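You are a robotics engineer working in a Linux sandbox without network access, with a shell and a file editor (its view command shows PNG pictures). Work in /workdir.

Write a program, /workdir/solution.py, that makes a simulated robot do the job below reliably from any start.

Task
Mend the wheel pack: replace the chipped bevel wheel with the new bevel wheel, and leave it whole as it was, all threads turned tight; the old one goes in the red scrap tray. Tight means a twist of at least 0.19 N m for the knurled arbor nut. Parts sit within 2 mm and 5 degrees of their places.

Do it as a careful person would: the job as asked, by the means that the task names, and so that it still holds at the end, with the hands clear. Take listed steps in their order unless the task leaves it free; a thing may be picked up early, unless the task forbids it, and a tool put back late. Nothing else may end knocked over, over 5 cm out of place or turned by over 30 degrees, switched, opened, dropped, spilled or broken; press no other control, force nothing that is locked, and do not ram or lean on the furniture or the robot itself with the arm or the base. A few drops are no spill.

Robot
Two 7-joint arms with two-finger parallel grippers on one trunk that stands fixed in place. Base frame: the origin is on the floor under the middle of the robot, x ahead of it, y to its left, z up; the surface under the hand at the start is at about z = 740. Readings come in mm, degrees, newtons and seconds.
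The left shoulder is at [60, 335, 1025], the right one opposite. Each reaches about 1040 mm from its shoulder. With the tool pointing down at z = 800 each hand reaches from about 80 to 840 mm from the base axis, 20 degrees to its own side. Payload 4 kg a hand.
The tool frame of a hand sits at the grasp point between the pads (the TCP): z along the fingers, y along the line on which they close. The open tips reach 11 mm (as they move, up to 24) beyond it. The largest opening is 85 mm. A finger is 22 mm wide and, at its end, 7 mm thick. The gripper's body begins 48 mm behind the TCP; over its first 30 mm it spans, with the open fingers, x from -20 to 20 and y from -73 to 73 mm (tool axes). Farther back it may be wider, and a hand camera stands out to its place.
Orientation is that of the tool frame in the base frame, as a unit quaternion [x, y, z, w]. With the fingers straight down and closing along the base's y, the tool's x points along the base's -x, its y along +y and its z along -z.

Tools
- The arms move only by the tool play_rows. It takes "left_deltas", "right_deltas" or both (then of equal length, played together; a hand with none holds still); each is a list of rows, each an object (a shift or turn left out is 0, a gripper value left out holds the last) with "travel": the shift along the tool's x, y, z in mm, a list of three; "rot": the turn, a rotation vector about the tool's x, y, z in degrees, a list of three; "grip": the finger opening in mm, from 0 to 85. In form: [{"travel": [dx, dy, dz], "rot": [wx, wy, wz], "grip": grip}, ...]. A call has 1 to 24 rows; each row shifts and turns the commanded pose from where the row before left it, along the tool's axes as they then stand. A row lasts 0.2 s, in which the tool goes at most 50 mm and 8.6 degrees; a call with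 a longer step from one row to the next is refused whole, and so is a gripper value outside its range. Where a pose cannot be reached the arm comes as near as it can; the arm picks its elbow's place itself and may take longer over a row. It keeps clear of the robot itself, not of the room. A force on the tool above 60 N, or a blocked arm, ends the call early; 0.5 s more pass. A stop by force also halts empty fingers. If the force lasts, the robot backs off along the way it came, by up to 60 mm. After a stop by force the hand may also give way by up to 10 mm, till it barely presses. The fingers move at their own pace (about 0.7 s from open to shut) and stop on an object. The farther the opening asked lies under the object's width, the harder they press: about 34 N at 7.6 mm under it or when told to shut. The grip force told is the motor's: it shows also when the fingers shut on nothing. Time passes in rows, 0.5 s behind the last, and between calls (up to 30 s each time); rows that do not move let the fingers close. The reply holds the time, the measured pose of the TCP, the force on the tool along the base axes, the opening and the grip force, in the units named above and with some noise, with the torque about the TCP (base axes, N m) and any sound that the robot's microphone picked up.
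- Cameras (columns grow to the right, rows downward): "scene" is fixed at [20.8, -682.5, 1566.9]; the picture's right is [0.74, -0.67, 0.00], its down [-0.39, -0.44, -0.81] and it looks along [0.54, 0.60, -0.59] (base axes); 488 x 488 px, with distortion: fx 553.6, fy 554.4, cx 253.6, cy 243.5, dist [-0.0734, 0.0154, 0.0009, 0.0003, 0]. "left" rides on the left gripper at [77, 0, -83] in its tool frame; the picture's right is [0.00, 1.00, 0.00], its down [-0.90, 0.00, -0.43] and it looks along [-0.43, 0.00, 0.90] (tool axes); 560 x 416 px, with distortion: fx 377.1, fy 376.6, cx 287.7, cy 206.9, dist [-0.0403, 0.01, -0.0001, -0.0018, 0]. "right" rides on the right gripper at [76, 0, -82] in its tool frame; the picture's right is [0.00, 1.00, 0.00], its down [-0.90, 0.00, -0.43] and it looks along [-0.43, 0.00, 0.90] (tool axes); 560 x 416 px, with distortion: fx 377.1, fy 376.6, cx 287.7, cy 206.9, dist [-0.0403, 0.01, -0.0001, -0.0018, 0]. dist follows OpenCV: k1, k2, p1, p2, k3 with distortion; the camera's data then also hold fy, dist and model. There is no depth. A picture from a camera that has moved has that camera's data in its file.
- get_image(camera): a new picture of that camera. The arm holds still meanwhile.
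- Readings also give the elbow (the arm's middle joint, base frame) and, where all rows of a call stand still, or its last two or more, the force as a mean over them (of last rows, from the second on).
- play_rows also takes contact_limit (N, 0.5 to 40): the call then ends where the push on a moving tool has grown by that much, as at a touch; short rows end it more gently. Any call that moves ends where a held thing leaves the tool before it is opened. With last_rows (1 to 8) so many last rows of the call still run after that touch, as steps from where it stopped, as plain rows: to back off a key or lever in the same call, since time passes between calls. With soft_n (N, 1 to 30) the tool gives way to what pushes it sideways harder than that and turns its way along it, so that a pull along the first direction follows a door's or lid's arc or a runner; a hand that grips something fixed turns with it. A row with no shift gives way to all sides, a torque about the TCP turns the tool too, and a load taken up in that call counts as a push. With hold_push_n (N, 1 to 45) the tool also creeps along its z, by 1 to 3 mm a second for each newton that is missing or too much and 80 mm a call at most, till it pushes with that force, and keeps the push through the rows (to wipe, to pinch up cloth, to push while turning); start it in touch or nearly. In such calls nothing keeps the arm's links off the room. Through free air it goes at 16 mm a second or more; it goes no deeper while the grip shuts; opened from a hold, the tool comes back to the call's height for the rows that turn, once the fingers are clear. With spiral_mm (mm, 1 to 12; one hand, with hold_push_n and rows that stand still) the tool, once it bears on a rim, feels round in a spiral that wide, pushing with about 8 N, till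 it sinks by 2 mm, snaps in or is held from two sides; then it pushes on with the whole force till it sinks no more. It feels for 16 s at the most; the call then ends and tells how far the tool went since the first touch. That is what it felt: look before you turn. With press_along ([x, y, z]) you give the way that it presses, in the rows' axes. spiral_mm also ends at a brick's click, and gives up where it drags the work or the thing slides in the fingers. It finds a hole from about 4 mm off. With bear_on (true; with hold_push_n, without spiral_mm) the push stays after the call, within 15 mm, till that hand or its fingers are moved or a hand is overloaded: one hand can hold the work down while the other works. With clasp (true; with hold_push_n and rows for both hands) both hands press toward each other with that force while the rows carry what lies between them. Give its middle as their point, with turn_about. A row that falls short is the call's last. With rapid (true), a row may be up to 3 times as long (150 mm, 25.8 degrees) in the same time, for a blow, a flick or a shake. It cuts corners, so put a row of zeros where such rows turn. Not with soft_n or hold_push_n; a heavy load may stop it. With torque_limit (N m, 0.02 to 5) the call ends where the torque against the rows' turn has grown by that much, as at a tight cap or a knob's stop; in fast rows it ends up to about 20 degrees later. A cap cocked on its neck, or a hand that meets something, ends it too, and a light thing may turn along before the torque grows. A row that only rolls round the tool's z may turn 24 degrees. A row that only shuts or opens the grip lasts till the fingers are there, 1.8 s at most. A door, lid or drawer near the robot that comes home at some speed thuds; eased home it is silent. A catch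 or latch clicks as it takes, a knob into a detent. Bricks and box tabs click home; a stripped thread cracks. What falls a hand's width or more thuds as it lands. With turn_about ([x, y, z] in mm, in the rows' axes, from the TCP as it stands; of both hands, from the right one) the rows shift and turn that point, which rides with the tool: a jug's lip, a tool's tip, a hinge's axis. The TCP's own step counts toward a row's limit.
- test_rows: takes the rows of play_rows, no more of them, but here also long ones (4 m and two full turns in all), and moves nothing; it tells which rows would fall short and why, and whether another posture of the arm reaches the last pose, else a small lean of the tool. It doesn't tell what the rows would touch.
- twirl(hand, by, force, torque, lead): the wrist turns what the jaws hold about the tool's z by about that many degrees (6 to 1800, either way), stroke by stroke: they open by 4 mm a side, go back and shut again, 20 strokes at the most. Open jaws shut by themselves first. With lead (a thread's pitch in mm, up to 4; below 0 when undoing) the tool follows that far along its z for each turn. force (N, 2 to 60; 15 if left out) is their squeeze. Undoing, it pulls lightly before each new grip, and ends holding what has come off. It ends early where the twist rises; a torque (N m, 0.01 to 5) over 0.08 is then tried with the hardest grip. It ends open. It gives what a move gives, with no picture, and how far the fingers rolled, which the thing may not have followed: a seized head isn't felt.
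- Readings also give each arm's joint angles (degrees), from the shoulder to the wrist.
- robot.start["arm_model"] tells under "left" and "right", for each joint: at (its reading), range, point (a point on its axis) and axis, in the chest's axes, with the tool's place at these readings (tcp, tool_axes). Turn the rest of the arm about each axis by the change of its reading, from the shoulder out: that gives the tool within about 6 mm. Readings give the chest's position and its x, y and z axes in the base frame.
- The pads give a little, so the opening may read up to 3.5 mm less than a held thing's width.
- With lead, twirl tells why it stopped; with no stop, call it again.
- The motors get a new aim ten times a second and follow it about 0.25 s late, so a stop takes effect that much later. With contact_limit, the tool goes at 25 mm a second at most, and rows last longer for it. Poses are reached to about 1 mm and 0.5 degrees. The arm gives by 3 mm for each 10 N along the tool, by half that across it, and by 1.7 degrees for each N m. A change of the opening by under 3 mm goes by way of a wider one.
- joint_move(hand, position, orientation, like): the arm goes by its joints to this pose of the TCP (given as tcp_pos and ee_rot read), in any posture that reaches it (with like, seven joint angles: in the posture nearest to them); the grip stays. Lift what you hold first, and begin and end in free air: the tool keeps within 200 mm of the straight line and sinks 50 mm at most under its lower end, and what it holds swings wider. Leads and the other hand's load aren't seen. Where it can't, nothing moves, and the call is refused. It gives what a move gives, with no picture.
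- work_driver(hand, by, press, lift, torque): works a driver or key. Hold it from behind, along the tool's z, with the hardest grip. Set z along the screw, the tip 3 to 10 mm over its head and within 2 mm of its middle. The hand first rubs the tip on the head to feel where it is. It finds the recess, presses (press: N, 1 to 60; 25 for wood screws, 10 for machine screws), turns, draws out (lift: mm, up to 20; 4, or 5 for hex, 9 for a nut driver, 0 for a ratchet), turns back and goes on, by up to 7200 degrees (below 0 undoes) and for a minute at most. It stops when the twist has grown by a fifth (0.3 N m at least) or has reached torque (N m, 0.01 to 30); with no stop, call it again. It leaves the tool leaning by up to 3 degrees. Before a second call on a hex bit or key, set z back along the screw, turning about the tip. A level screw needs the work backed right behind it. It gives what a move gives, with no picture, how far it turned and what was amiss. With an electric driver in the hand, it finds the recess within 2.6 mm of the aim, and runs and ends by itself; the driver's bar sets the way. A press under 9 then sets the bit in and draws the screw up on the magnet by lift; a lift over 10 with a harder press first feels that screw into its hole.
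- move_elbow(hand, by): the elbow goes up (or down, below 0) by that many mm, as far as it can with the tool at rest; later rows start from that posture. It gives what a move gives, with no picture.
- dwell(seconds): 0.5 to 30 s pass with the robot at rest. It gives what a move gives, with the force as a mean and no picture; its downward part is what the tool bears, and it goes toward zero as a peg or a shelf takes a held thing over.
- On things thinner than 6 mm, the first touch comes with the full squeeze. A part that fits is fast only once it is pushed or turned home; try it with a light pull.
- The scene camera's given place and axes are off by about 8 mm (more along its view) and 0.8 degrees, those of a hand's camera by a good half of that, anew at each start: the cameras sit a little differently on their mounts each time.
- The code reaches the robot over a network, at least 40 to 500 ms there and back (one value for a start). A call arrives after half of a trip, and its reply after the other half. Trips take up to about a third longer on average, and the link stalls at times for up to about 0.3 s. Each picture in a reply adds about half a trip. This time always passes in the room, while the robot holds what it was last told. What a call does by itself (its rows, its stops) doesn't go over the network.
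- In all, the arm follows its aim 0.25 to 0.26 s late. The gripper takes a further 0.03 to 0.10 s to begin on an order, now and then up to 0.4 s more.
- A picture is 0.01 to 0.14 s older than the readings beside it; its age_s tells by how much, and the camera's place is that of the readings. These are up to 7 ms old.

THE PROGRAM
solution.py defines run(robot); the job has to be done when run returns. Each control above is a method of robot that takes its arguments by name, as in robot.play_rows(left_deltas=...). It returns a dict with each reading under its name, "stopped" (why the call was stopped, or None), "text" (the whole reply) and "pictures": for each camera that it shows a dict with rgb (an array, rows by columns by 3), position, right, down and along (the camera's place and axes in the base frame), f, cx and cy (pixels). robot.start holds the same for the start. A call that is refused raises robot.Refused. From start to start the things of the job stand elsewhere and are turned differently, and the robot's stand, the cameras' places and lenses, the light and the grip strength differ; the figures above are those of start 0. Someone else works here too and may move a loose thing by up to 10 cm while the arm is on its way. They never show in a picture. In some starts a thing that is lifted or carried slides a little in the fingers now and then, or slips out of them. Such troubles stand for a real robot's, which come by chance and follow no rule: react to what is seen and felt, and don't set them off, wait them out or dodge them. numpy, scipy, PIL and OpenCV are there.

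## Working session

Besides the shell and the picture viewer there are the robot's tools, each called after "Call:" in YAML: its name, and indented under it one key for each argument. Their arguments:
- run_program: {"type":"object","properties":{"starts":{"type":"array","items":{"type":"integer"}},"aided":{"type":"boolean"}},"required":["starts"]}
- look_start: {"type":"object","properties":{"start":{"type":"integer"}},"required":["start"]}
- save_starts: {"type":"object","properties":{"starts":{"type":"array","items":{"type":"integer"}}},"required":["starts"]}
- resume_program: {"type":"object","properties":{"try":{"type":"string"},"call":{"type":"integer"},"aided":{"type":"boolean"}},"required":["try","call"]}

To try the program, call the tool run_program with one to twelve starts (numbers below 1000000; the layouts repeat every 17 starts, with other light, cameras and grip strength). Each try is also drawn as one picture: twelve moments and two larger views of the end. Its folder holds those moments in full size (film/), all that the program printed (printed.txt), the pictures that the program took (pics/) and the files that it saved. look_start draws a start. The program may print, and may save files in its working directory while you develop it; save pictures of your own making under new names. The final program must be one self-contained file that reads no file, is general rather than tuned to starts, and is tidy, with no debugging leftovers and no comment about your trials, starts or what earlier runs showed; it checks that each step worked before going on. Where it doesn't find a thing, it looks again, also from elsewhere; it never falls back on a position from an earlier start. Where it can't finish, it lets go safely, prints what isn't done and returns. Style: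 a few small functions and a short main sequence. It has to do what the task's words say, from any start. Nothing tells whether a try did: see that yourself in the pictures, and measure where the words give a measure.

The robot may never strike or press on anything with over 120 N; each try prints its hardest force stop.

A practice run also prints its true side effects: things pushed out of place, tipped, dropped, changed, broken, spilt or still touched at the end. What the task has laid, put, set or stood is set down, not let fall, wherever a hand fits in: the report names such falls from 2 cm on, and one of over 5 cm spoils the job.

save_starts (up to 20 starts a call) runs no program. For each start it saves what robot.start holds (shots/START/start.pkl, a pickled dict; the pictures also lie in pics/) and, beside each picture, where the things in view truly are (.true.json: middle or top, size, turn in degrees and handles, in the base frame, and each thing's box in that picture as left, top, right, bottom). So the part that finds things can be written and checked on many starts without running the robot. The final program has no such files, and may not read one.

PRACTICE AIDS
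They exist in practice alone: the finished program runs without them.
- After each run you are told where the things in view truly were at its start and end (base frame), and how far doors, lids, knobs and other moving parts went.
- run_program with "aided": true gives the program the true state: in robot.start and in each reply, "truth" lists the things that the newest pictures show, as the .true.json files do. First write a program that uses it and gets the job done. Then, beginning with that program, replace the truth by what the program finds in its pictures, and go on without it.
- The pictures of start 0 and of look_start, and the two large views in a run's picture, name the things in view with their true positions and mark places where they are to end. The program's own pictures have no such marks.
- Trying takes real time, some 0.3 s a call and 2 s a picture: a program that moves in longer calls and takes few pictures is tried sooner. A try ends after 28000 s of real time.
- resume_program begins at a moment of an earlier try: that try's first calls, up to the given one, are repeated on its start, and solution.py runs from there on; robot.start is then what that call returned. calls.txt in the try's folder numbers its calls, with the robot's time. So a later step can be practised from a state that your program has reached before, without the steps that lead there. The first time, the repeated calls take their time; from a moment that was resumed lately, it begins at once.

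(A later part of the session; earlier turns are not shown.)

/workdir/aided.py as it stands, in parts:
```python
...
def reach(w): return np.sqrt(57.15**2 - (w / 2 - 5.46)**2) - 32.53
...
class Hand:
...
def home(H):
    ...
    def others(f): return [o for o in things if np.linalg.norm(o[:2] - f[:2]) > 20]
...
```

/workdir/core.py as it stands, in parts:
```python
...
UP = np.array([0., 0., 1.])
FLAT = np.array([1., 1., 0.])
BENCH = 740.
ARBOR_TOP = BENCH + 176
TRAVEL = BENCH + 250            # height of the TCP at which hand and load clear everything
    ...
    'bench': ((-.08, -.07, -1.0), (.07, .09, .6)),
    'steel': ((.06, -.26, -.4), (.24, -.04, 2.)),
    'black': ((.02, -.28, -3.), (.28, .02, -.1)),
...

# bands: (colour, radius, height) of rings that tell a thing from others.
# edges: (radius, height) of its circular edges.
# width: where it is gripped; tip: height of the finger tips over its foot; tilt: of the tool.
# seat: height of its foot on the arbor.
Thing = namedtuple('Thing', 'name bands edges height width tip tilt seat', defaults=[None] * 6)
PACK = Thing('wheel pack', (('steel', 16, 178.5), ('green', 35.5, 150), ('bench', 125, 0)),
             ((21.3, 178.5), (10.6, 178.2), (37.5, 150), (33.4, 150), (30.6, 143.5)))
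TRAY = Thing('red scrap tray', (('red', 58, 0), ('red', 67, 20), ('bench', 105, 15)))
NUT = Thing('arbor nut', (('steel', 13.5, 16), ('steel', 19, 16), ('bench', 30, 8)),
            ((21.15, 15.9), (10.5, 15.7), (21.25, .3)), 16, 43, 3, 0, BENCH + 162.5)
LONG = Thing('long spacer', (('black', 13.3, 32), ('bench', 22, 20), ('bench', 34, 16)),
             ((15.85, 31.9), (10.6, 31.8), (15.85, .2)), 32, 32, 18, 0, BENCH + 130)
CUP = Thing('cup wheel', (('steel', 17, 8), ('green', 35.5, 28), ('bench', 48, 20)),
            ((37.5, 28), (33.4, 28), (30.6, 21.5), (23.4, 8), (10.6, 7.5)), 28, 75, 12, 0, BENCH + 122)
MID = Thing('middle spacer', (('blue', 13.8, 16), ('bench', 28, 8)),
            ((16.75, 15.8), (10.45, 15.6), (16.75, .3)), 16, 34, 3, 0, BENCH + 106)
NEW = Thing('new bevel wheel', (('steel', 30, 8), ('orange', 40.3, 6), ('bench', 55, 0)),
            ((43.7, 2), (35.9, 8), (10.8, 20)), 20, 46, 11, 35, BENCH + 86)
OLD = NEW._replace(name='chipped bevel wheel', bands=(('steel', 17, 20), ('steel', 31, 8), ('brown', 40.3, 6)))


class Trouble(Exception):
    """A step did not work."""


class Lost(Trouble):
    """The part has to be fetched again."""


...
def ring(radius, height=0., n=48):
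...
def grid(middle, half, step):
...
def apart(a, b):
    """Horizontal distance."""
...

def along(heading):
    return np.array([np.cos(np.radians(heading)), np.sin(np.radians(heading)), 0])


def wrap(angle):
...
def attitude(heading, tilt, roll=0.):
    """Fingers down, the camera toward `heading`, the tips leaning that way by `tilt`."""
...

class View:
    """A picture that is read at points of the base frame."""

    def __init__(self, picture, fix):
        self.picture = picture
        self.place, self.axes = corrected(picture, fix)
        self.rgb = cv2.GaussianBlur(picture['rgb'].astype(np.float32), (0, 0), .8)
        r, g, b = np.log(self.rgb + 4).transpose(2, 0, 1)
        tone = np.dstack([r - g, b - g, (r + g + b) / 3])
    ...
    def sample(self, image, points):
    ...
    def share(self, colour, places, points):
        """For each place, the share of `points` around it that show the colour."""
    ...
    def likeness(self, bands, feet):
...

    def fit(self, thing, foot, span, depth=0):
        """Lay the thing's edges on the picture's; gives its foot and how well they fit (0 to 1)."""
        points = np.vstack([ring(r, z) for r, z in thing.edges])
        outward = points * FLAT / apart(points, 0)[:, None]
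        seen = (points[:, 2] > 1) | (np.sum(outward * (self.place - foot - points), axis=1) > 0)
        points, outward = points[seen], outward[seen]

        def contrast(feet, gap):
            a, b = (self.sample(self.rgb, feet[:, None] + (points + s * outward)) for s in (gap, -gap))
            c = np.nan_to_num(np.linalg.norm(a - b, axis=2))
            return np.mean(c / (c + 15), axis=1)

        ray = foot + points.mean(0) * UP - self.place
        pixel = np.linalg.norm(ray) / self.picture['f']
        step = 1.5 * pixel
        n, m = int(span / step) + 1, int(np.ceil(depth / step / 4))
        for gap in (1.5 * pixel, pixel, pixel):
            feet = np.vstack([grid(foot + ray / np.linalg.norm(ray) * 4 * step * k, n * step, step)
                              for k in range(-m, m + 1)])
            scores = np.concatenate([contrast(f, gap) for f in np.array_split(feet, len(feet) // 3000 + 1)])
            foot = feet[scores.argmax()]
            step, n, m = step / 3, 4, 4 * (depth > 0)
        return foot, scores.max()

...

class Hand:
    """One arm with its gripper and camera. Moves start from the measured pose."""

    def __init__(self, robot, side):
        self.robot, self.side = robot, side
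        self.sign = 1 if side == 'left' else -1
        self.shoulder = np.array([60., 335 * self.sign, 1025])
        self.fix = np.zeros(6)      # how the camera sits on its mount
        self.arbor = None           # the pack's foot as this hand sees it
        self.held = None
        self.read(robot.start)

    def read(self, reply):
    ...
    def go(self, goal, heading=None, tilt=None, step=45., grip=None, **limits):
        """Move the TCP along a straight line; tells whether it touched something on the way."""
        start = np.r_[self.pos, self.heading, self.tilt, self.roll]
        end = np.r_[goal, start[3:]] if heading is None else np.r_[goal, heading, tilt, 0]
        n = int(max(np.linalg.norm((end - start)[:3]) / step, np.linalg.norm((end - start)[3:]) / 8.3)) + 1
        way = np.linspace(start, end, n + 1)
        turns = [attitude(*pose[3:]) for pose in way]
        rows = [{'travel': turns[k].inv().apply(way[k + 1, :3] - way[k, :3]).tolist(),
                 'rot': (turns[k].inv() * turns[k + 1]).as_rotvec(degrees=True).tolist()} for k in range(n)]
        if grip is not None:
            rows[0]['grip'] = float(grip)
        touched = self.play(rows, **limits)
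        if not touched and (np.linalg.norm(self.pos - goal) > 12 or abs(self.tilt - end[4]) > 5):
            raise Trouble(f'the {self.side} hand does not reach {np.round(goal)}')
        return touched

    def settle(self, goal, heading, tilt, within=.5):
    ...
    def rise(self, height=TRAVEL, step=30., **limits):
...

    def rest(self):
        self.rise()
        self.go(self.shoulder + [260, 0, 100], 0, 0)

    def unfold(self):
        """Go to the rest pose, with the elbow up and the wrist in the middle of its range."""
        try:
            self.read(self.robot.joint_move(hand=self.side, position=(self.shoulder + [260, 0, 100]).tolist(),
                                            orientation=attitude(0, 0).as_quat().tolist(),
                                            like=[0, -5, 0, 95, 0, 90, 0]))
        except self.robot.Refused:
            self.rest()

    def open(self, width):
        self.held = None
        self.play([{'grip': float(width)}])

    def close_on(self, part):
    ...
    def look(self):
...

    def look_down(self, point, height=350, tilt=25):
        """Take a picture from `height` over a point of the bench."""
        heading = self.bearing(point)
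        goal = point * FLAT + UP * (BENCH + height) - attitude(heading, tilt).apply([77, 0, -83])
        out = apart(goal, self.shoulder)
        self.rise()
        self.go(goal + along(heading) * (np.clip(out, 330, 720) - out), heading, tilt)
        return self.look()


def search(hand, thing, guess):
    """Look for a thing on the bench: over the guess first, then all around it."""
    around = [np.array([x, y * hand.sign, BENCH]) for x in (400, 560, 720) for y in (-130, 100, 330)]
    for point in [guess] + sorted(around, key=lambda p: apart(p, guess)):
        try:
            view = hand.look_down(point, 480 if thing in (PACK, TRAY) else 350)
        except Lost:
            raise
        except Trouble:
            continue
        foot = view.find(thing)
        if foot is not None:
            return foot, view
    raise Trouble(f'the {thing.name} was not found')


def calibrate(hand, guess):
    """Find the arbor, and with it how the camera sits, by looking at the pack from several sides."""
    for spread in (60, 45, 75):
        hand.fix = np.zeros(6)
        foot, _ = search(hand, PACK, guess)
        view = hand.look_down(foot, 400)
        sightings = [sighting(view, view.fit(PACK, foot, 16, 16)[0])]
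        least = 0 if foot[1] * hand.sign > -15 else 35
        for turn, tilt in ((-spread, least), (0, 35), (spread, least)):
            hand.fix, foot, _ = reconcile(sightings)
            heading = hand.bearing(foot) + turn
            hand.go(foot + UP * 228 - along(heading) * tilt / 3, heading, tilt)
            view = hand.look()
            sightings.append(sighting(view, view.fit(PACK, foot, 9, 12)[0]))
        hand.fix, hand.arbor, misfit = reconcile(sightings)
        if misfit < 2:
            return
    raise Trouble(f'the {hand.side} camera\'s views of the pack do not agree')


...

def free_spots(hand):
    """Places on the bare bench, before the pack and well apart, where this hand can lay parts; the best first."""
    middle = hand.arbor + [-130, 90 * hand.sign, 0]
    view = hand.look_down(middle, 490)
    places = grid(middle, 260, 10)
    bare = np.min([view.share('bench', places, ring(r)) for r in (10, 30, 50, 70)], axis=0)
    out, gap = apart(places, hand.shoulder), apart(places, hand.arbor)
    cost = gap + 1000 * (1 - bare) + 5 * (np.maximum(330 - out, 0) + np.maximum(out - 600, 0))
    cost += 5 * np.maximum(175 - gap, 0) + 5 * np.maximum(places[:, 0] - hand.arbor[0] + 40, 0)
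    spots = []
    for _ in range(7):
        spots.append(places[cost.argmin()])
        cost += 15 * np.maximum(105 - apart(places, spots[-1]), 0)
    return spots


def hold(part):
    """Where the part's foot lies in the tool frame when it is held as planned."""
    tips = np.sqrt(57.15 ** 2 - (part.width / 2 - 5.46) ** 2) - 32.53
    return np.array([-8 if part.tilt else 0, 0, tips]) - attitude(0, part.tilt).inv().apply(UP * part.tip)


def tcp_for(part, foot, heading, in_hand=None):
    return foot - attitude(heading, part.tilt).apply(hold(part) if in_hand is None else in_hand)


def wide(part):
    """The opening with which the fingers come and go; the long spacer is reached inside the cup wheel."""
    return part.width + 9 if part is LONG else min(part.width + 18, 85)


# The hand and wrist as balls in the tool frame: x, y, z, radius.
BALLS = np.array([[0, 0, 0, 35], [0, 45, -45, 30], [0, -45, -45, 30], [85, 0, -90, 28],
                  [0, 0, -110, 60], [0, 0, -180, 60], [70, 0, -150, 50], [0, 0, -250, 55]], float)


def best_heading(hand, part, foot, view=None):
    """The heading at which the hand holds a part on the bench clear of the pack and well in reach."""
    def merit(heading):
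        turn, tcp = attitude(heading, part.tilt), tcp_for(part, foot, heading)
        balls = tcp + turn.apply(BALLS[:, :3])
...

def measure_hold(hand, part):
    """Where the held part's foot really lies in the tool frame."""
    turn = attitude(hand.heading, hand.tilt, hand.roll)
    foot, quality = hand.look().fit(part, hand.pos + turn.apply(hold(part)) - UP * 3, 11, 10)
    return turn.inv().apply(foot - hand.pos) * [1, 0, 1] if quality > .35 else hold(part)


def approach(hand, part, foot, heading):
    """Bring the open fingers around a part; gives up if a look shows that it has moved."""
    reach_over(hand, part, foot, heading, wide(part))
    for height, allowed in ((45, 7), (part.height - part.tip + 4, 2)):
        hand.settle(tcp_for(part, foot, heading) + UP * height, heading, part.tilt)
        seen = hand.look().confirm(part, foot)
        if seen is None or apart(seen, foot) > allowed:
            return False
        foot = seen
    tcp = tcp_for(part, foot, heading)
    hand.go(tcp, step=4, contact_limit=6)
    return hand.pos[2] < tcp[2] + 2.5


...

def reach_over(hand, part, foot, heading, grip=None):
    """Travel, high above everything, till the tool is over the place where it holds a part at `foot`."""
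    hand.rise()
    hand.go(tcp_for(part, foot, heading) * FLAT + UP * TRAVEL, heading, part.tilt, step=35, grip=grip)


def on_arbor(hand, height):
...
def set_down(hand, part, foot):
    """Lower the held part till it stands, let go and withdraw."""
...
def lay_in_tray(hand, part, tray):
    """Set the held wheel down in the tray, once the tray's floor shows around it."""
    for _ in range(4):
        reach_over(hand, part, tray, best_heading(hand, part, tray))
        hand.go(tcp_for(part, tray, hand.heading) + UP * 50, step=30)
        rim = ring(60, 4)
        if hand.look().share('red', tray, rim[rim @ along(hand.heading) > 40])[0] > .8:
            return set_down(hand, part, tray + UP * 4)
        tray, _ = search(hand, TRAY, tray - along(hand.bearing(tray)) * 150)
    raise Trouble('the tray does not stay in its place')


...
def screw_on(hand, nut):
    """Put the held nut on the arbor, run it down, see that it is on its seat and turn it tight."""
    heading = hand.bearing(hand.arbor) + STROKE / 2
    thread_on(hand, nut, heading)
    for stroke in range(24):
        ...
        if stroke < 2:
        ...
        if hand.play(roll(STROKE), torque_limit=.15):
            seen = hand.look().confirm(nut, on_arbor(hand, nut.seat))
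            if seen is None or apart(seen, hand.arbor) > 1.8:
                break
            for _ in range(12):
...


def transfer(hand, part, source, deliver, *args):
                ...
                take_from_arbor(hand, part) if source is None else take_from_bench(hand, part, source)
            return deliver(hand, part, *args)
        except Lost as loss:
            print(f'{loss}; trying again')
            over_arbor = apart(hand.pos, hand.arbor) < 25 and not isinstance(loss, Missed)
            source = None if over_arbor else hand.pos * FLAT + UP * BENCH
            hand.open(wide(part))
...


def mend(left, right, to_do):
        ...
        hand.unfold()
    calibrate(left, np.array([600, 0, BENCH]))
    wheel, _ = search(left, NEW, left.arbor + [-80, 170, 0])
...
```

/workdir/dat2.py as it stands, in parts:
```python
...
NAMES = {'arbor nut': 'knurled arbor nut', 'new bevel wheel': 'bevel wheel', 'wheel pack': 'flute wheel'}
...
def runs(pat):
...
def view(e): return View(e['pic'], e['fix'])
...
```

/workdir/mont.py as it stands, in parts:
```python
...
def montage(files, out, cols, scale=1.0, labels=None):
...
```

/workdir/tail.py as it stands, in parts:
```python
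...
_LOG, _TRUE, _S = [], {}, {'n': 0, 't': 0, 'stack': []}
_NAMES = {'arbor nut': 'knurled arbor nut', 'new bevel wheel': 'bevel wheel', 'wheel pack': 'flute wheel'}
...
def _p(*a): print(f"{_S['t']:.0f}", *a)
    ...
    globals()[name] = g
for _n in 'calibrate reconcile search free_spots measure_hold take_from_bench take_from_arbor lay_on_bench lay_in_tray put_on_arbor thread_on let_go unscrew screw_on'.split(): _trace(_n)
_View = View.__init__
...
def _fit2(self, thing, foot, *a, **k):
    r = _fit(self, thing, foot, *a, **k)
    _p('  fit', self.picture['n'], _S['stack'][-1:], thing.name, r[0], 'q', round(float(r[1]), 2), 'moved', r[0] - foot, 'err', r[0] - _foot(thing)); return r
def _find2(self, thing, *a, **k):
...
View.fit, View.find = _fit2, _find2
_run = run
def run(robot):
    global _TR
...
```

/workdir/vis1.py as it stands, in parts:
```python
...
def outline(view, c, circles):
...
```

```bash
cd /workdir && cat > t6.py <<'EOF'
from dat2 import *
from mont import montage
ims = []; lab = []
for pat, tag, I in (('014_start19', 'take_from_bench:long', (0, 1, 2)), ('014_start30', 'take_from_bench:long', (3, 4, 5)), ('014_start22', 'screw_on:arbor', (1, 3)), ('014_start19', 'take_from_bench:arbor', (0,))):
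    for d, L in runs(pat):
        E = [e for e in L if e['tag'].startswith(tag)]
        for i in I: ims.append(E[i]['pic']['rgb']); lab.append(pat + E[i]['tag']); print(E[i]['true'].get('long spacer'))
montage(ims, 'view/m1.png', 3, .9, lab)
EOF
python t6.py
```

```text
{'name': 'long spacer', 'centre': [443.0, 244.0, 756.0], 'size': [32.0, 32.0, 32.0], 'yaw': -109.0, 'tilt': 90, 'foot_top_z': [735.0, 777.0]}
{'name': 'long spacer', 'centre': [443.0, 244.0, 756.0], 'size': [32.0, 32.0, 32.0], 'yaw': -109.0, 'tilt': 90, 'foot_top_z': [735.0, 777.0]}
{'name': 'long spacer', 'centre': [443.0, 244.0, 756.0], 'size': [32.0, 32.0, 32.0], 'yaw': -109.0, 'tilt': 90, 'foot_top_z': [735.0, 777.0]}
{'name': 'long spacer', 'centre': [365.0, -25.0, 756.0], 'size': [32.0, 32.0, 32.0], 'yaw': -115.0, 'tilt': 90, 'foot_top_z': [734.0, 778.0]}
{'name': 'long spacer', 'centre': [365.0, -25.0, 756.0], 'size': [32.0, 32.0, 32.0], 'yaw': -115.0, 'tilt': 90, 'foot_top_z': [734.0, 778.0]}
{'name': 'long spacer', 'centre': [365.0, -25.0, 756.0], 'size': [32.0, 32.0, 32.0], 'yaw': -115.0, 'tilt': 90, 'foot_top_z': [734.0, 778.0]}
{'name': 'long spacer', 'centre': [655.0, -121.0, 886.0], 'size': [32.0, 32.0, 32.0], 'yaw': -83.0, 'tilt': 0, 'foot_top_z': [870.0, 902.0]}
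{'name': 'long spacer', 'centre': [655.0, -121.0, 886.0], 'size': [32.0, 32.0, 32.0], 'yaw': -83.0, 'tilt': 0, 'foot_top_z': [870.0, 902.0]}
{'name': 'long spacer', 'centre': [555.0, 78.0, 886.0], 'size': [32.0, 32.0, 32.0], 'yaw': -90.0, 'tilt': 0, 'foot_top_z': [870.0, 902.0]}
```

View /workdir/view/m1.png

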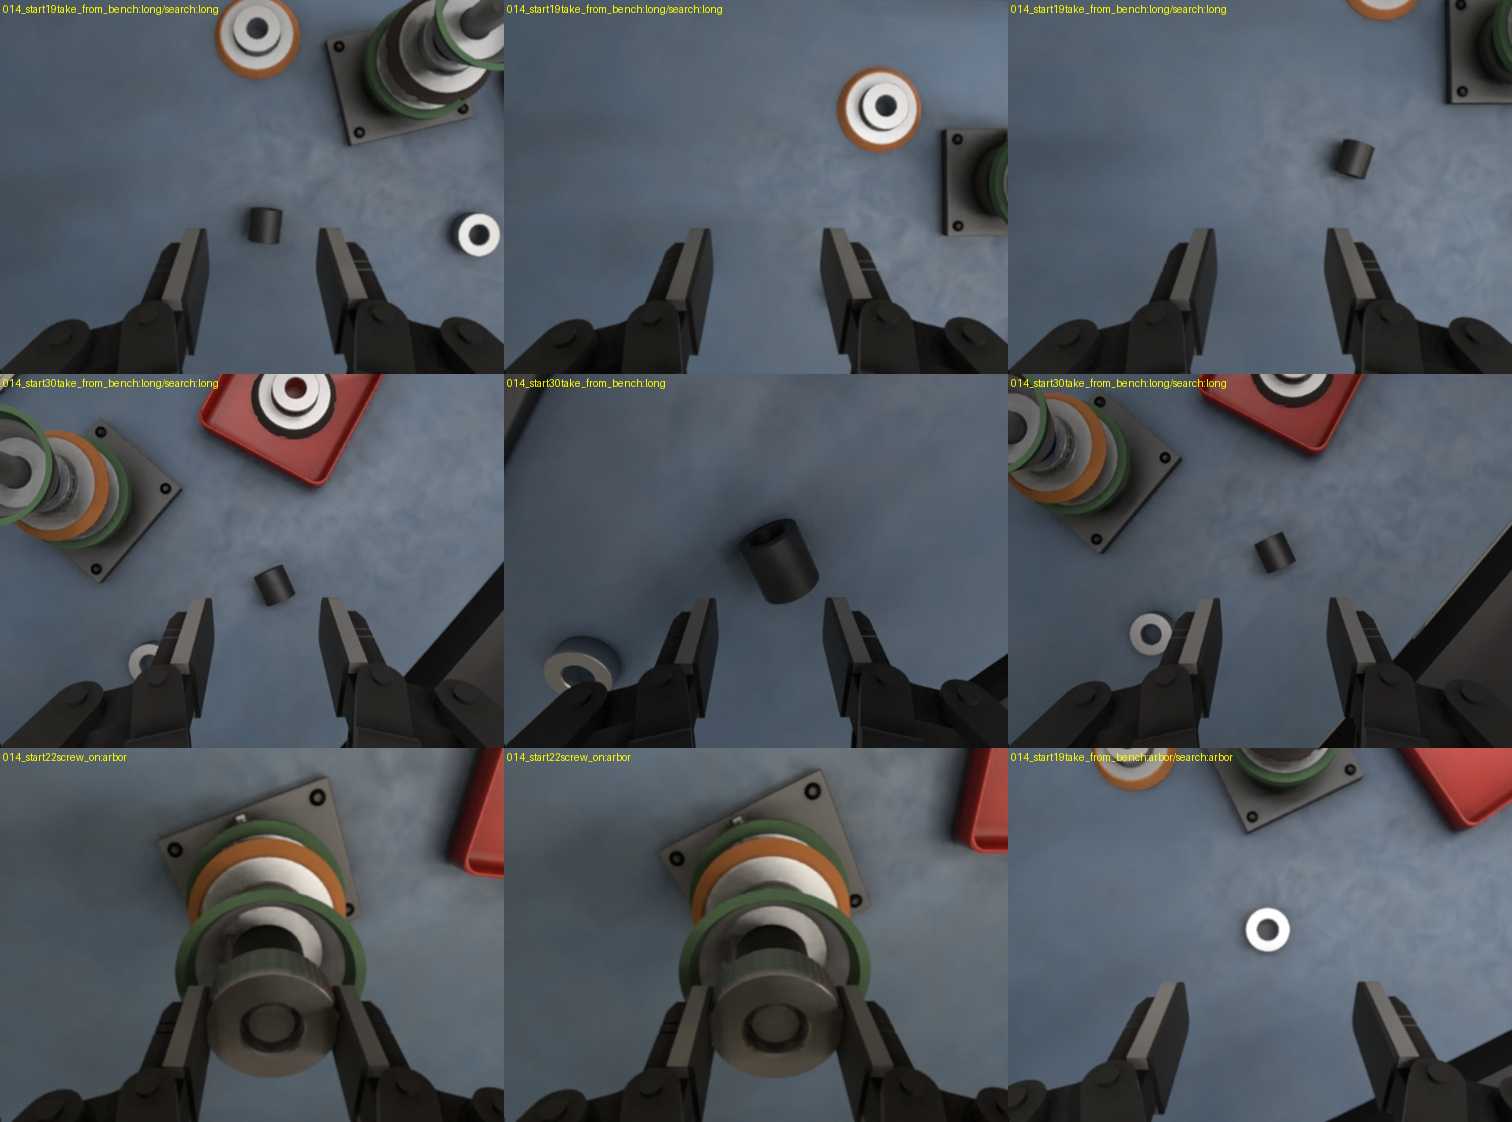

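```bash
cd /workdir && python - <<'EOF'
s = open('core.py').read()
def swap(a, b, new):
    global s
    i = s.index(a); s = s[:i] + new + (s[s.index(b, i):] if b else '')
swap("# bands: (colour", "class Trouble", '''# bands: (colour, radius, height) of rings that tell a thing from others.
# edges: (radius, height) of its circular edges.
# width: where it is gripped. tilt: of the tool then. tip: height of the finger tips over its foot.
# aside: of its axis from the middle of the tips. seat: height of its foot on the arbor.
Thing = namedtuple('Thing', 'name bands edges height width tilt tip aside seat', defaults=[None] * 7)
PACK = Thing('wheel pack', (('steel', 16, 178.5), ('green', 35.5, 150), ('bench', 125, 0)),
             ((21.3, 178.5), (10.6, 178.2), (37.5, 150), (33.4, 150), (30.6, 143.5)))
TRAY = Thing('red scrap tray', (('red', 58, 0), ('red', 67, 20), ('bench', 105, 15)))
NUT = Thing('arbor nut', (('steel', 13.5, 16), ('steel', 19, 16), ('bench', 30, 8)),
            ((21.25, 15.9), (10.55, 15.7), (21.35, .3)), 16, 43, 0, 3, 0, BENCH + 162.5)
LONG = Thing('long spacer', (('black', 13.3, 32), ('bench', 22, 20), ('bench', 34, 16)),
             ((15.85, 31.9), (10.6, 31.8), (15.85, .2)), 32, 32, 0, 15, 0, BENCH + 130)
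CUP = Thing('cup wheel', (('steel', 17, 8), ('green', 35.5, 28), ('bench', 48, 20)),
            ((37.5, 28), (33.4, 28), (30.6, 21.5), (23.4, 8), (10.6, 7.5)), 28, 75, 0, 12, 0, BENCH + 122)
MID = Thing('middle spacer', (('blue', 13.8, 16), ('bench', 28, 8)),
            ((16.75, 15.8), (10.45, 15.6), (16.75, .3)), 16, 34, 0, 3, 0, BENCH + 106)
NEW = Thing('new bevel wheel', (('steel', 30, 8), ('orange', 40.3, 6), ('bench', 55, 0)),
            ((43.7, 2), (35.9, 8), (10.8, 20)), 20, 46, 35, 11, -8, BENCH + 86)
OLD = NEW._replace(name='chipped bevel wheel', bands=(('steel', 17, 20), ('steel', 31, 8), ('brown', 40.3, 6)))
ROLLERS = (NUT, LONG, MID)      # these can come to lie on their sides

# The hand and wrist as balls in the tool frame: x, y, z, radius.
BALLS = np.array([[0, 0, 0, 35], [0, 45, -45, 30], [0, -45, -45, 30], [85, 0, -90, 28], [0, 0, -110, 60],
                  [0, 0, -180, 60], [70, 0, -150, 50], [0, 0, -250, 55], [0, 0, -310, 60]], float)


''')
s = s.replace("'steel': ((.06, -.26, -.4)", "'steel': ((.06, -.28, -.9)").replace("(.24, -.04, 2.))", "(.26, -.04, 2.))")
s = s.replace('''class Lost(Trouble):''', '''class OutOfReach(Trouble):
    """The arm did not get where it was sent."""


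class Lost(Trouble):''').replace("raise Trouble(f'the {self.side} hand does not reach", "raise OutOfReach(f'the {self.side} hand does not reach")
s = s.replace('''def along(heading):''', '''def unit(vectors):
    return vectors / np.maximum(np.linalg.norm(vectors, axis=-1, keepdims=True), 1e-9)


def along(heading):''')
s = s.replace('''class View:''', '''def outline(thing, eye, lying=None):
    """Points on the edges that show from `eye`, and the directions across them, about the thing's place.

    The thing stands upright, or lies with its axis toward the heading `lying`.
    """
    turn, shift = Rot.identity(), np.zeros(3)
    if lying is not None:
        turn = Rot.from_euler('ZY', [lying, 90], degrees=True)
        shift = UP * thing.width / 2 - along(lying) * thing.height / 2
    eye = turn.inv().apply(eye - shift)
    points = np.vstack([ring(r, z) for r, z in thing.edges])
    points = points[(points[:, 2] > 1) | (np.sum(points * FLAT * (eye - points), axis=1) > 0)]
    tangents = np.cross(UP, points)
    if lying is not None:
        side = unit(np.cross(UP, eye)) * thing.width / 2
        flanks = [s * side + UP * z for s in (-1, 1) for z in np.arange(1, thing.height, 1.5)]
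        points, tangents = np.vstack([points, flanks]), np.vstack([tangents, [UP] * len(flanks)])
    return turn.apply(points) + shift, turn.apply(unit(np.cross(tangents, points - eye)))


class View:''')
swap("    def fit(self", "class Hand:", '''    def fit(self, thing, foot, span, depth=0, lying=None):
        """Lay the thing's edges on the picture's; gives its place and how well they fit (0 to 1)."""
        points, across = outline(thing, self.place - foot, lying)

        def contrast(feet, gap):
            a, b = (self.sample(self.rgb, feet[:, None] + (points + s * across)) for s in (gap, -gap))
            c = np.nan_to_num(np.linalg.norm(a - b, axis=2))
            return np.mean(c / (c + 15), axis=1)

        ray = foot + points.mean(0) * UP - self.place
        pixel = np.linalg.norm(ray) / self.picture['f']
        step = 1.5 * pixel
        n, m = int(span / step) + 1, int(np.ceil(depth / step / 4))
        for gap in (1.4 * pixel, .9 * pixel, .9 * pixel):
            feet = np.vstack([grid(foot + unit(ray) * 4 * step * k, n * step, step) for k in range(-m, m + 1)])
            scores = np.concatenate([contrast(f, gap) for f in np.array_split(feet, len(feet) // 3000 + 1)])
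            foot = feet[scores.argmax()]
            step, n, m = step / 3, 4, 4 * (depth > 0)
        return foot, scores.max()

    def fit_lying(self, part, place):
        """As fit, for a part on its side; also gives the heading of its axis."""
        return max((self.fit(part, place, 7, lying=a) + (a,) for a in range(0, 360, 10)), key=lambda f: f[1])

    def find(self, thing):
        """The thing's place on the bench, or None: colours propose places, edges decide."""
        feet = grid(self.place * FLAT + UP * BENCH, 420, 3)
        feet = feet[~np.isnan(self.sample(self.rgb, feet.reshape(281, -1, 3))[..., 0].ravel())]
        poses = [(thing.bands, lambda foot: self.fit(thing, foot, 7, 12 * (thing is PACK)))]
        if thing in ROLLERS:
            bands = (thing.bands[0][0], 5, thing.width), ('bench', thing.width / 2 + 11, thing.width / 2)
            poses.append((bands, lambda place: self.fit_lying(thing, place)[:2]))
        best, most = None, .34
        for bands, fit in poses:
            scores = np.concatenate([self.likeness(bands, f) for f in np.array_split(feet, 4)])
            if thing is TRAY:
                return feet[scores >= .9 * scores.max()].mean(0) if scores.max() > .4 else None
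            for _ in range(4):
                guess = feet[scores.argmax()]
                if scores.max() > most:
                    foot, quality = fit(guess)
                    merit = quality * self.likeness(bands, foot)[0]
                    if merit > most:
                        best, most = foot * FLAT + UP * BENCH, merit
                scores[apart(feet, guess) < 12] = 0
        return best

    def confirm(self, part, foot):
        """The part's exact foot if it stands within a few mm of `foot`, else None."""
        exact, quality = self.fit(part, foot, 7)
        own = [band for band in part.bands if band[0] != 'bench']
        return exact if quality > .4 and self.likeness(own, exact)[0] > .3 else None


''')
open('core.py', 'w').write(s)
EOF
cat > t7.py <<'EOF'
from dat2 import *
import sys, time
for d, L in runs(sys.argv[1]):
    seen = 0
    for e in L:
        t = e['thing']
        if t in ROLLERS and e['tag'].startswith('take_from_bench') and NAMES.get(t.name, t.name) in e['true']:
            o = e['true'][NAMES.get(t.name, t.name)]; c = np.array(o['centre']) * FLAT + UP * BENCH; v = view(e)
            if o['tilt'] < 45 and d[-2:] not in ('19', '30', '22'): continue
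            if 'search' in e['tag']:
                t0 = time.time(); f = v.find(t); print(d[-3:], 'find', t.name[:5], o['tilt'], None if f is None else (f - c)[:2], round(time.time() - t0, 1), end=' ')
                if f is None: print(); continue
            else: print(d[-3:], 'near', t.name[:5], o['tilt'], end=' ')
            a, q = v.fit(t, c, 7); b, ql, ang = v.fit_lying(t, c)
            print('up', round(float(q), 2), 'lying', round(float(ql), 2), (b - c)[:2], ang % 180, o['yaw'] % 180)
EOF
python t7.py '014_*'
```

```text
t19 find arbor 0 [ 1.2 -0. ] 2.6 up 0.91 lying 0.63 [ 1.3 -0.6] 80 173.0
t19 near arbor 0 up 0.78 lying 0.44 [-2.4  8.1] 110 173.0
t19 near arbor 0 up 0.75 lying 0.38 [-3.6  8.4] 120 173.0
t19 find long  90 [ 2.4 -0.8] 2.4 up 0.42 lying 0.65 [ 2.4 -0.7] 160 71.0
t19 find long  90 None 2.7 
t19 find long  90 [ 1.2 -0.4] 2.7 up 0.43 lying 0.66 [ 1.2 -0.3] 160 71.0
t19 find long  90 None 2.1 
t19 find long  90 [ 1.5 -1.2] 2.0 up 0.4 lying 0.61 [ 1.6 -1. ] 160 71.0
t19 near long  90 up 0.27 lying 0.52 [0.7 0.2] 160 71.0
t19 find long  90 [ 1.7 -0.4] 2.0 up 0.4 lying 0.71 [ 1.6 -0.3] 70 71.0
t19 near long  90 up 0.3 lying 0.55 [0.4 0.1] 160 71.0
t19 find long  90 [ 1.8 -0.3] 2.0 up 0.4 lying 0.71 [ 1.7 -0.4] 70 71.0
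t19 near long  90 up 0.27 lying 0.52 [0.5 0. ] 160 71.0
t19 find long  90 [ 1.8 -0.3] 3.6 up 0.41 lying 0.71 [ 1.8 -0.3] 70 71.0
t19 near long  90 up 0.28 lying 0.53 [0.4 0.1] 160 71.0
t19 find long  90 [ 1.4 -0.3] 4.2 up 0.4 lying 0.71 [ 1.5 -0.3] 70 71.0
t19 near long  90 up 0.28 lying 0.52 [0.7 0.1] 160 71.0
t22 find middl 0 [-0.6  0. ] 0.7 up 0.74 lying 0.52 [2.  1.7] 160 73.0
t22 near middl 0 up 0.59 lying 0.48 [ 6.8 -5.9] 60 72.0
t22 find middl 0 None 2.5 
t22 find middl 0 None 0.5 
t22 find middl 0 [-0.8 -0.7] 1.8 up 0.71 lying 0.55 [-0.3 -3.8] 160 72.0
t22 near middl 0 up 0.62 lying 0.37 [4.  1.4] 30 72.0
t22 near middl 0 up 0.55 lying 0.35 [6.7 0.8] 10 72.0
t22 find long  0 [-1.1  6.1] 3.7 up 0.55 lying 0.45 [-1.1  6.2] 140 176.0
t22 near long  0 up 0.64 lying 0.44 [ 0.3 -1.1] 20 176.0
t22 near long  0 up 0.62 lying 0.44 [ 0.5 -2.4] 20 176.0
t22 find arbor 0 [-1.1 -0.4] 2.4 up 0.91 lying 0.64 [-0.6 -0.3] 10 91.0
t22 near arbor 0 up 0.62 lying 0.28 [-2.3 -0.5] 80 91.0
t22 near arbor 0 up 0.6 lying 0.26 [-0.6  0. ] 90 91.0
t30 find middl 0 [0.3 0.1] 0.7 up 0.74 lying 0.51 [-0.1  3.1] 50 115.0
t30 near middl 0 up 0.64 lying 0.36 [ 4.8 -1.7] 90 115.0
t30 near middl 0 up 0.56 lying 0.3 [ 6.5 -2. ] 160 115.0
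t30 find long  0 [-0.3 -0.2] 4.0 up 0.57 lying 0.42 [1.9 6.3] 30 13.0
t30 near long  0 up 0.5 lying 0.43 [-1.  -0.4] 150 13.0
t30 near long  0 up 0.47 lying 0.41 [-0.7 -0.5] 150 13.0
t30 find long  90 [ 0.4 -0.7] 4.3 up 0.46 lying 0.7 [ 0.4 -0.9] 160 65.0
t30 near long  90 up 0.27 lying 0.41 [-0.5 -0.2] 160 65.0
t30 find long  90 [ 0.6 -0.4] 3.7 up 0.4 lying 0.68 [ 0.3 -0.1] 70 65.0
t30 near long  90 up 0.27 lying 0.42 [-0.4 -0.1] 160 65.0
t30 find long  90 [ 0.3 -0. ] 4.0 up 0.44 lying 0.7 [0.4 0. ] 70 65.0
t30 near long  90 up 0.28 lying 0.42 [-0.2  0.1] 160 65.0
t30 find long  90 [ 0.  -0.5] 4.1 up 0.41 lying 0.67 [ 0.  -0.6] 70 65.0
t30 near long  90 up 0.27 lying 0.42 [-0.8 -0.3] 160 65.0
t30 find long  90 [0.4 0. ] 4.0 up 0.42 lying 0.69 [ 0.4 -0.1] 70 65.0
t30 near long  90 up 0.27 lying 0.42 [-0.5  0.1] 160 65.0
```

```bash
cd /workdir && grep -E "fit|find" runs/014_start22/printed.txt | sed -n '18,30p' | cut -c1-150; python - <<'EOF'
s = open('core.py').read()
def swap(a, b, new):
    global s
    i = s.index(a); s = s[:i] + new + (s[s.index(b, i):] if b else '')
swap("    def rest(self", "    def open(", '''    def rest(self):
        self.rise()
        self.go(self.home, 0, 0)

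    def unfold(self):
        """Go to the rest pose, with the elbow up and the joints in the middle of their ranges."""
        self.rise(self.home[2])
        try:
            self.read(self.robot.joint_move(hand=self.side, position=self.home.tolist(), like=[0, 12, 0, 80, 0, 88, 0],
                                            orientation=attitude(0, 0).as_quat().tolist()))
        except self.robot.Refused:
            self.rest()

''')
s = s.replace("        self.fix = np.zeros(6)      # how the camera sits on its mount\n        self.arbor = None           # the pack's foot as this hand sees it\n",
"        self.home = self.shoulder + [390, 15 * self.sign, 65]\n        self.fix = np.zeros(6)                      # how the camera sits on its mount\n        self.arbor = np.array([600., 0, BENCH])     # the pack's foot: where to look first, then as seen\n")
swap("    def look_down(", "def search(", '''    def room(self, tcp, heading, tilt):
        """How comfortable a pose is: mm to spare from the pack and within the arm's good reach."""
        balls = tcp + attitude(heading, tilt).apply(BALLS[:, :3])
        gaps = np.hypot(np.maximum(apart(balls, self.arbor) - 55, 0), np.maximum(balls[:, 2] - ARBOR_TOP, 0))
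        wrist = balls[-1]
        far = max(np.linalg.norm(wrist + UP * z - self.shoulder) for z in (0, max(TRAVEL - tcp[2], 0)))
        behind = wrist[0] - self.arbor[0] - .7 * (wrist[2] - BENCH - 100)
        spare = min(50, (gaps - BALLS[:, 3]).min(), apart(wrist, self.shoulder) - 325, 720 - far,
                    470 - abs(wrist[1]), -behind)
        return spare - abs(heading - self.bearing(tcp)) / 10

    def headings(self, point):
        return self.bearing(point) + np.arange(-130, 131, 10)

    def look_down(self, point, height=350):
        """Take a picture from `height` over the bench that shows the point beyond the fingers."""
        def tcp(heading):
            eye = point * FLAT + UP * (BENCH + height) - along(heading) * (130 if self.held else 30)
            return eye - attitude(heading, 25).apply([77, 0, -83])
        heading = max(self.headings(point), key=lambda h: self.room(tcp(h), h, 25))
        self.rise()
        self.go(tcp(heading), heading, 25, grip=None if self.held else 85)
        return self.look()


''')
swap("def search(", "def calibrate(", '''def search(hand, thing, guess):
    """Look for a thing on the bench, over the guess first, then all around; gives its place and the view."""
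    around = [np.array([x, y * hand.sign, BENCH]) for x in (340, 520, 700) for y in (-130, 100, 330)]
    for point in [guess] + sorted(around, key=lambda p: apart(p, guess)):
        try:
            view = hand.look_down(point, 480 if thing in (PACK, TRAY) else 350)
        except OutOfReach:
            hand.unfold()
            continue
        place = view.find(thing)
        if place is not None:
            return place, view
    raise Trouble(f'the {thing.name} was not found')


''')
swap("def free_spots(", "def measure_hold(", '''def free_spots(hand):
    """Places on the bare bench, before the pack and well apart, where this hand can lay parts; the best first."""
    middle = hand.arbor + [-110, 90 * hand.sign, 0]
    view = hand.look_down(middle, 490)
    places = grid(middle, 260, 10)
    bare = np.min([view.share('bench', places, ring(r)) for r in (10, 30, 50, 70)], axis=0)
    out, gap = apart(places, hand.shoulder), apart(places, hand.arbor)
    excess = np.array([380 - out, out - 620, 165 - gap, places[:, 0] - hand.arbor[0] + 30])
    cost = gap + 1000 * (1 - bare) + 5 * np.maximum(excess, 0).sum(0)
    spots = []
    for _ in range(7):
        spots.append(places[cost.argmin()])
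        cost += 15 * np.maximum(100 - apart(places, spots[-1]), 0)
    return spots


def hold(part):
    """Where the part's foot lies in the tool frame when it is held as planned."""
    tips = np.sqrt(57.15 ** 2 - (part.width / 2 - 5.46) ** 2) - 32.53
    return np.array([part.aside, 0, tips]) - attitude(0, part.tilt).inv().apply(UP * part.tip)


def tcp_for(part, foot, heading, in_hand=None):
    return foot - attitude(heading, part.tilt).apply(hold(part) if in_hand is None else in_hand)


def wide(part):
    """The opening with which the fingers come and go; the long spacer is reached inside the cup wheel."""
    return part.width + 9 if part is LONG else min(part.width + 18, 85)


def best_heading(hand, part, foot, view=None):
    """The most comfortable heading for a part on the bench, with room for the fingers if a view tells that."""
    def merit(heading):
        room = hand.room(tcp_for(part, foot, heading), heading, part.tilt)
        if view is None or part.tilt:
            return room
        sides = [along(heading + 90) * s * (part.width / 2 + d) for s in (-1, 1) for d in (16, 28)]
        return room + 60 * view.share('bench', foot + sides, ring(8, 8, 8)).mean()
    return max(hand.headings(foot), key=merit)


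''')
swap("def approach(", "def reach_over(", '''def stand_up(hand, part, place, lying):
    """Grip a part that lies on its side, tip it a quarter turn and set it down; gives its new place."""
    tipped = part._replace(tilt=60, tip=9, aside=-4)

    def tcp(heading):
        foot = place + UP * part.width / 2 - along(heading) * part.height / 2
        return foot - attitude(heading, tipped.tilt - 90).apply(hold(tipped))
    spot = free_spots(hand)[0]
    bearing = hand.bearing(place)
    ways = [bearing + wrap(lying + half - bearing) for half in (0, 180)]
    heading = max(ways, key=lambda h: hand.room(tcp(h), h, tipped.tilt - 90) - 999 * (abs(h - bearing) > 140))
    hand.go(tcp(heading) * FLAT + UP * TRAVEL, heading, 0, grip=part.width + 24)
    hand.go(tcp(heading) + UP * 110, heading, 0)
    hand.settle(tcp(heading) + UP * 35, heading, tipped.tilt - 90, within=1)
    hand.go(tcp(heading), step=4, contact_limit=5)
    hand.close_on(part)
    hand.go(hand.pos + UP * 110)
    hand.go(hand.pos + UP * 110, heading, 0)
    reach_over(hand, tipped, spot, best_heading(hand, tipped, spot))
    set_down(hand, tipped, spot)
    return spot


def approach(hand, part, foot, heading):
    """Bring the open fingers around a part; gives None then, or where to look for it anew."""
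    reach_over(hand, part, foot, heading, wide(part))
    for height, allowed in ((45, 8), (part.height - part.tip + 4, 2)):
        hand.settle(tcp_for(part, foot, heading) + UP * height, heading, part.tilt, within=height / 30)
        view = hand.look()
        seen = view.confirm(part, foot)
        if seen is None and part in ROLLERS:
            place, quality, lying = view.fit_lying(part, foot)
            if quality > .34:
                return stand_up(hand, part, place, lying)
        if seen is None or apart(seen, foot) > allowed:
            return foot
        foot = seen
    tcp = tcp_for(part, foot, heading)
    hand.go(tcp, step=4, contact_limit=6)
    return foot if hand.pos[2] > tcp[2] + 2.5 else None


def take_from_bench(hand, part, guess):
    """Find a part on the bench, grip it and lift it."""
    for _ in range(6):
        foot, view = search(hand, part, guess)
        guess = approach(hand, part, foot, best_heading(hand, part, foot, view))
        if guess is None:
            hand.close_on(part)
            return hand.rise()
    raise Trouble(f'the {part.name} could not be gripped')


''')
s = s.replace("search(hand, TRAY, tray - along(hand.bearing(tray)) * 150)", "search(hand, TRAY, tray)")
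s = s.replace('''            seen = hand.look().confirm(nut, on_arbor(hand, nut.seat))
            if seen is None or apart(seen, hand.arbor) > 1.8:
''', '''            seen, _ = hand.look().fit(nut, on_arbor(hand, nut.seat), 7)
            if apart(seen, hand.arbor) > 1.8:
''')
s = s.replace('''            return deliver(hand, part, *args)
''', '''            return deliver(hand, part, *args)
        except OutOfReach as trouble:
            print(f'{trouble}; trying again')
            hand.unfold()
''')
s = s.replace("calibrate(left, np.array([600, 0, BENCH]))", "calibrate(left, left.arbor)")
open('core.py', 'w').write(s)
t = open('tail.py').read()
t = t.replace("put_on_arbor thread_on", "put_on_arbor stand_up thread_on")
t = t.replace("    _p('  fit'", "    if k.get('lying') is None: _p('  fit'")
t = t.replace("_run = run\n", '''_fl = View.fit_lying
def _fl2(self, part, place):
    r = _fl(self, part, place); _p('  lying', part.name, r, _TRUE.get(_NAMES.get(part.name, part.name))); return r
View.fit_lying = _fl2
_run = run
''')
open('tail.py', 'w').write(t)
EOF
cat > drop.py <<'EOF'


# ---- practice only: let go of chosen parts on purpose to rehearse the recovery ----
_ro = reach_over
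_seen = {}
def reach_over(hand, part, foot, heading, grip=None):
    if hand.held and hand.held is part:
        _seen[part.name] = _seen.get(part.name, 0) + 1
        if (part, _seen[part.name]) in DROPS:
            goal = tcp_for(part, foot, heading) * FLAT + UP * TRAVEL
            frac = np.random.default_rng(int(abs(hand.arbor[0] * 1000)) + _S['n']).uniform(.1, .9)
            hand.rise(); hand.go(hand.pos + (goal - hand.pos) * frac, hand.heading + (heading - hand.heading) * frac, part.tilt)
            _p('DROP', part.name, hand.pos, 'from arbor', apart(hand.pos, hand.arbor))
            hand.read(hand.robot.play_rows(**{hand.side + '_deltas': [{'grip': part.width + 4.}, {}, {'grip': part.width - 15.}, {}, {}, {}]}))
    return _ro(hand, part, foot, heading, grip)
DROPS = [(NUT, 1), (LONG, 1), (MID, 1)]
EOF
cat core.py tail.py drop.py > solution.py; python -c "import solution"
```

```text
66 misfit 0.18
72   find 33 red scrap tray [ 649.7 -354.   740. ] ([0.8100000023841858], array([-0.3, -0. ,  0. ]))
338   fit 167 ['search:new'] new bevel wheel [583.3 207.8 740. ] q 0.85 moved [-0.2 -1.4  0. ] err [ 0.3 -0.2  0. ]
338   find 167 new bevel wheel [583.3 207.8 740. ] ([1.0], array([ 0.3, -0.2,  0. ]))
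344   fit 172 ['take_from_bench:new'] new bevel wheel [583.3 207.9 740. ] q 0.82 moved [0.  0.1 0. ] err [ 0.3 -0.1  0. ]
346   fit 175 ['take_from_bench:new'] new bevel wheel [583.4 208.3 740. ] q 0.77 moved [0.1 0.4 0. ] err [0.4 0.3 0. ]
357   fit 181 ['measure_hold:new'] new bevel wheel [ 655.5 -123.5  936.1] q 0.73 moved [-0.2  0.2  2.1] err [0.5 0.5 0.1]
377   fit 189 ['search:middle'] middle spacer [ 505.6 -322.   740. ] q 0.75 moved [0.7 1.3 0. ] err [-0.4  0.   0. ]
377   find 189 middle spacer [ 505.6 -322.   740. ] ([1.0], array([-0.4,  0. ,  0. ]))
386   fit 197 ['take_from_bench:middle'] middle spacer [ 506.8 -316.2  740. ] q 0.08 moved [1.2 5.8 0. ] err [ 58.8 -75.2   0. ]
391   fit 200 ['search:middle'] middle spacer [ 447.5 -241.8  740. ] q 0.55 moved [-1.7  2.1  0. ] err [-0.5 -0.8  0. ]
391   find 200 middle spacer None None
395   find 203 middle spacer None None
```

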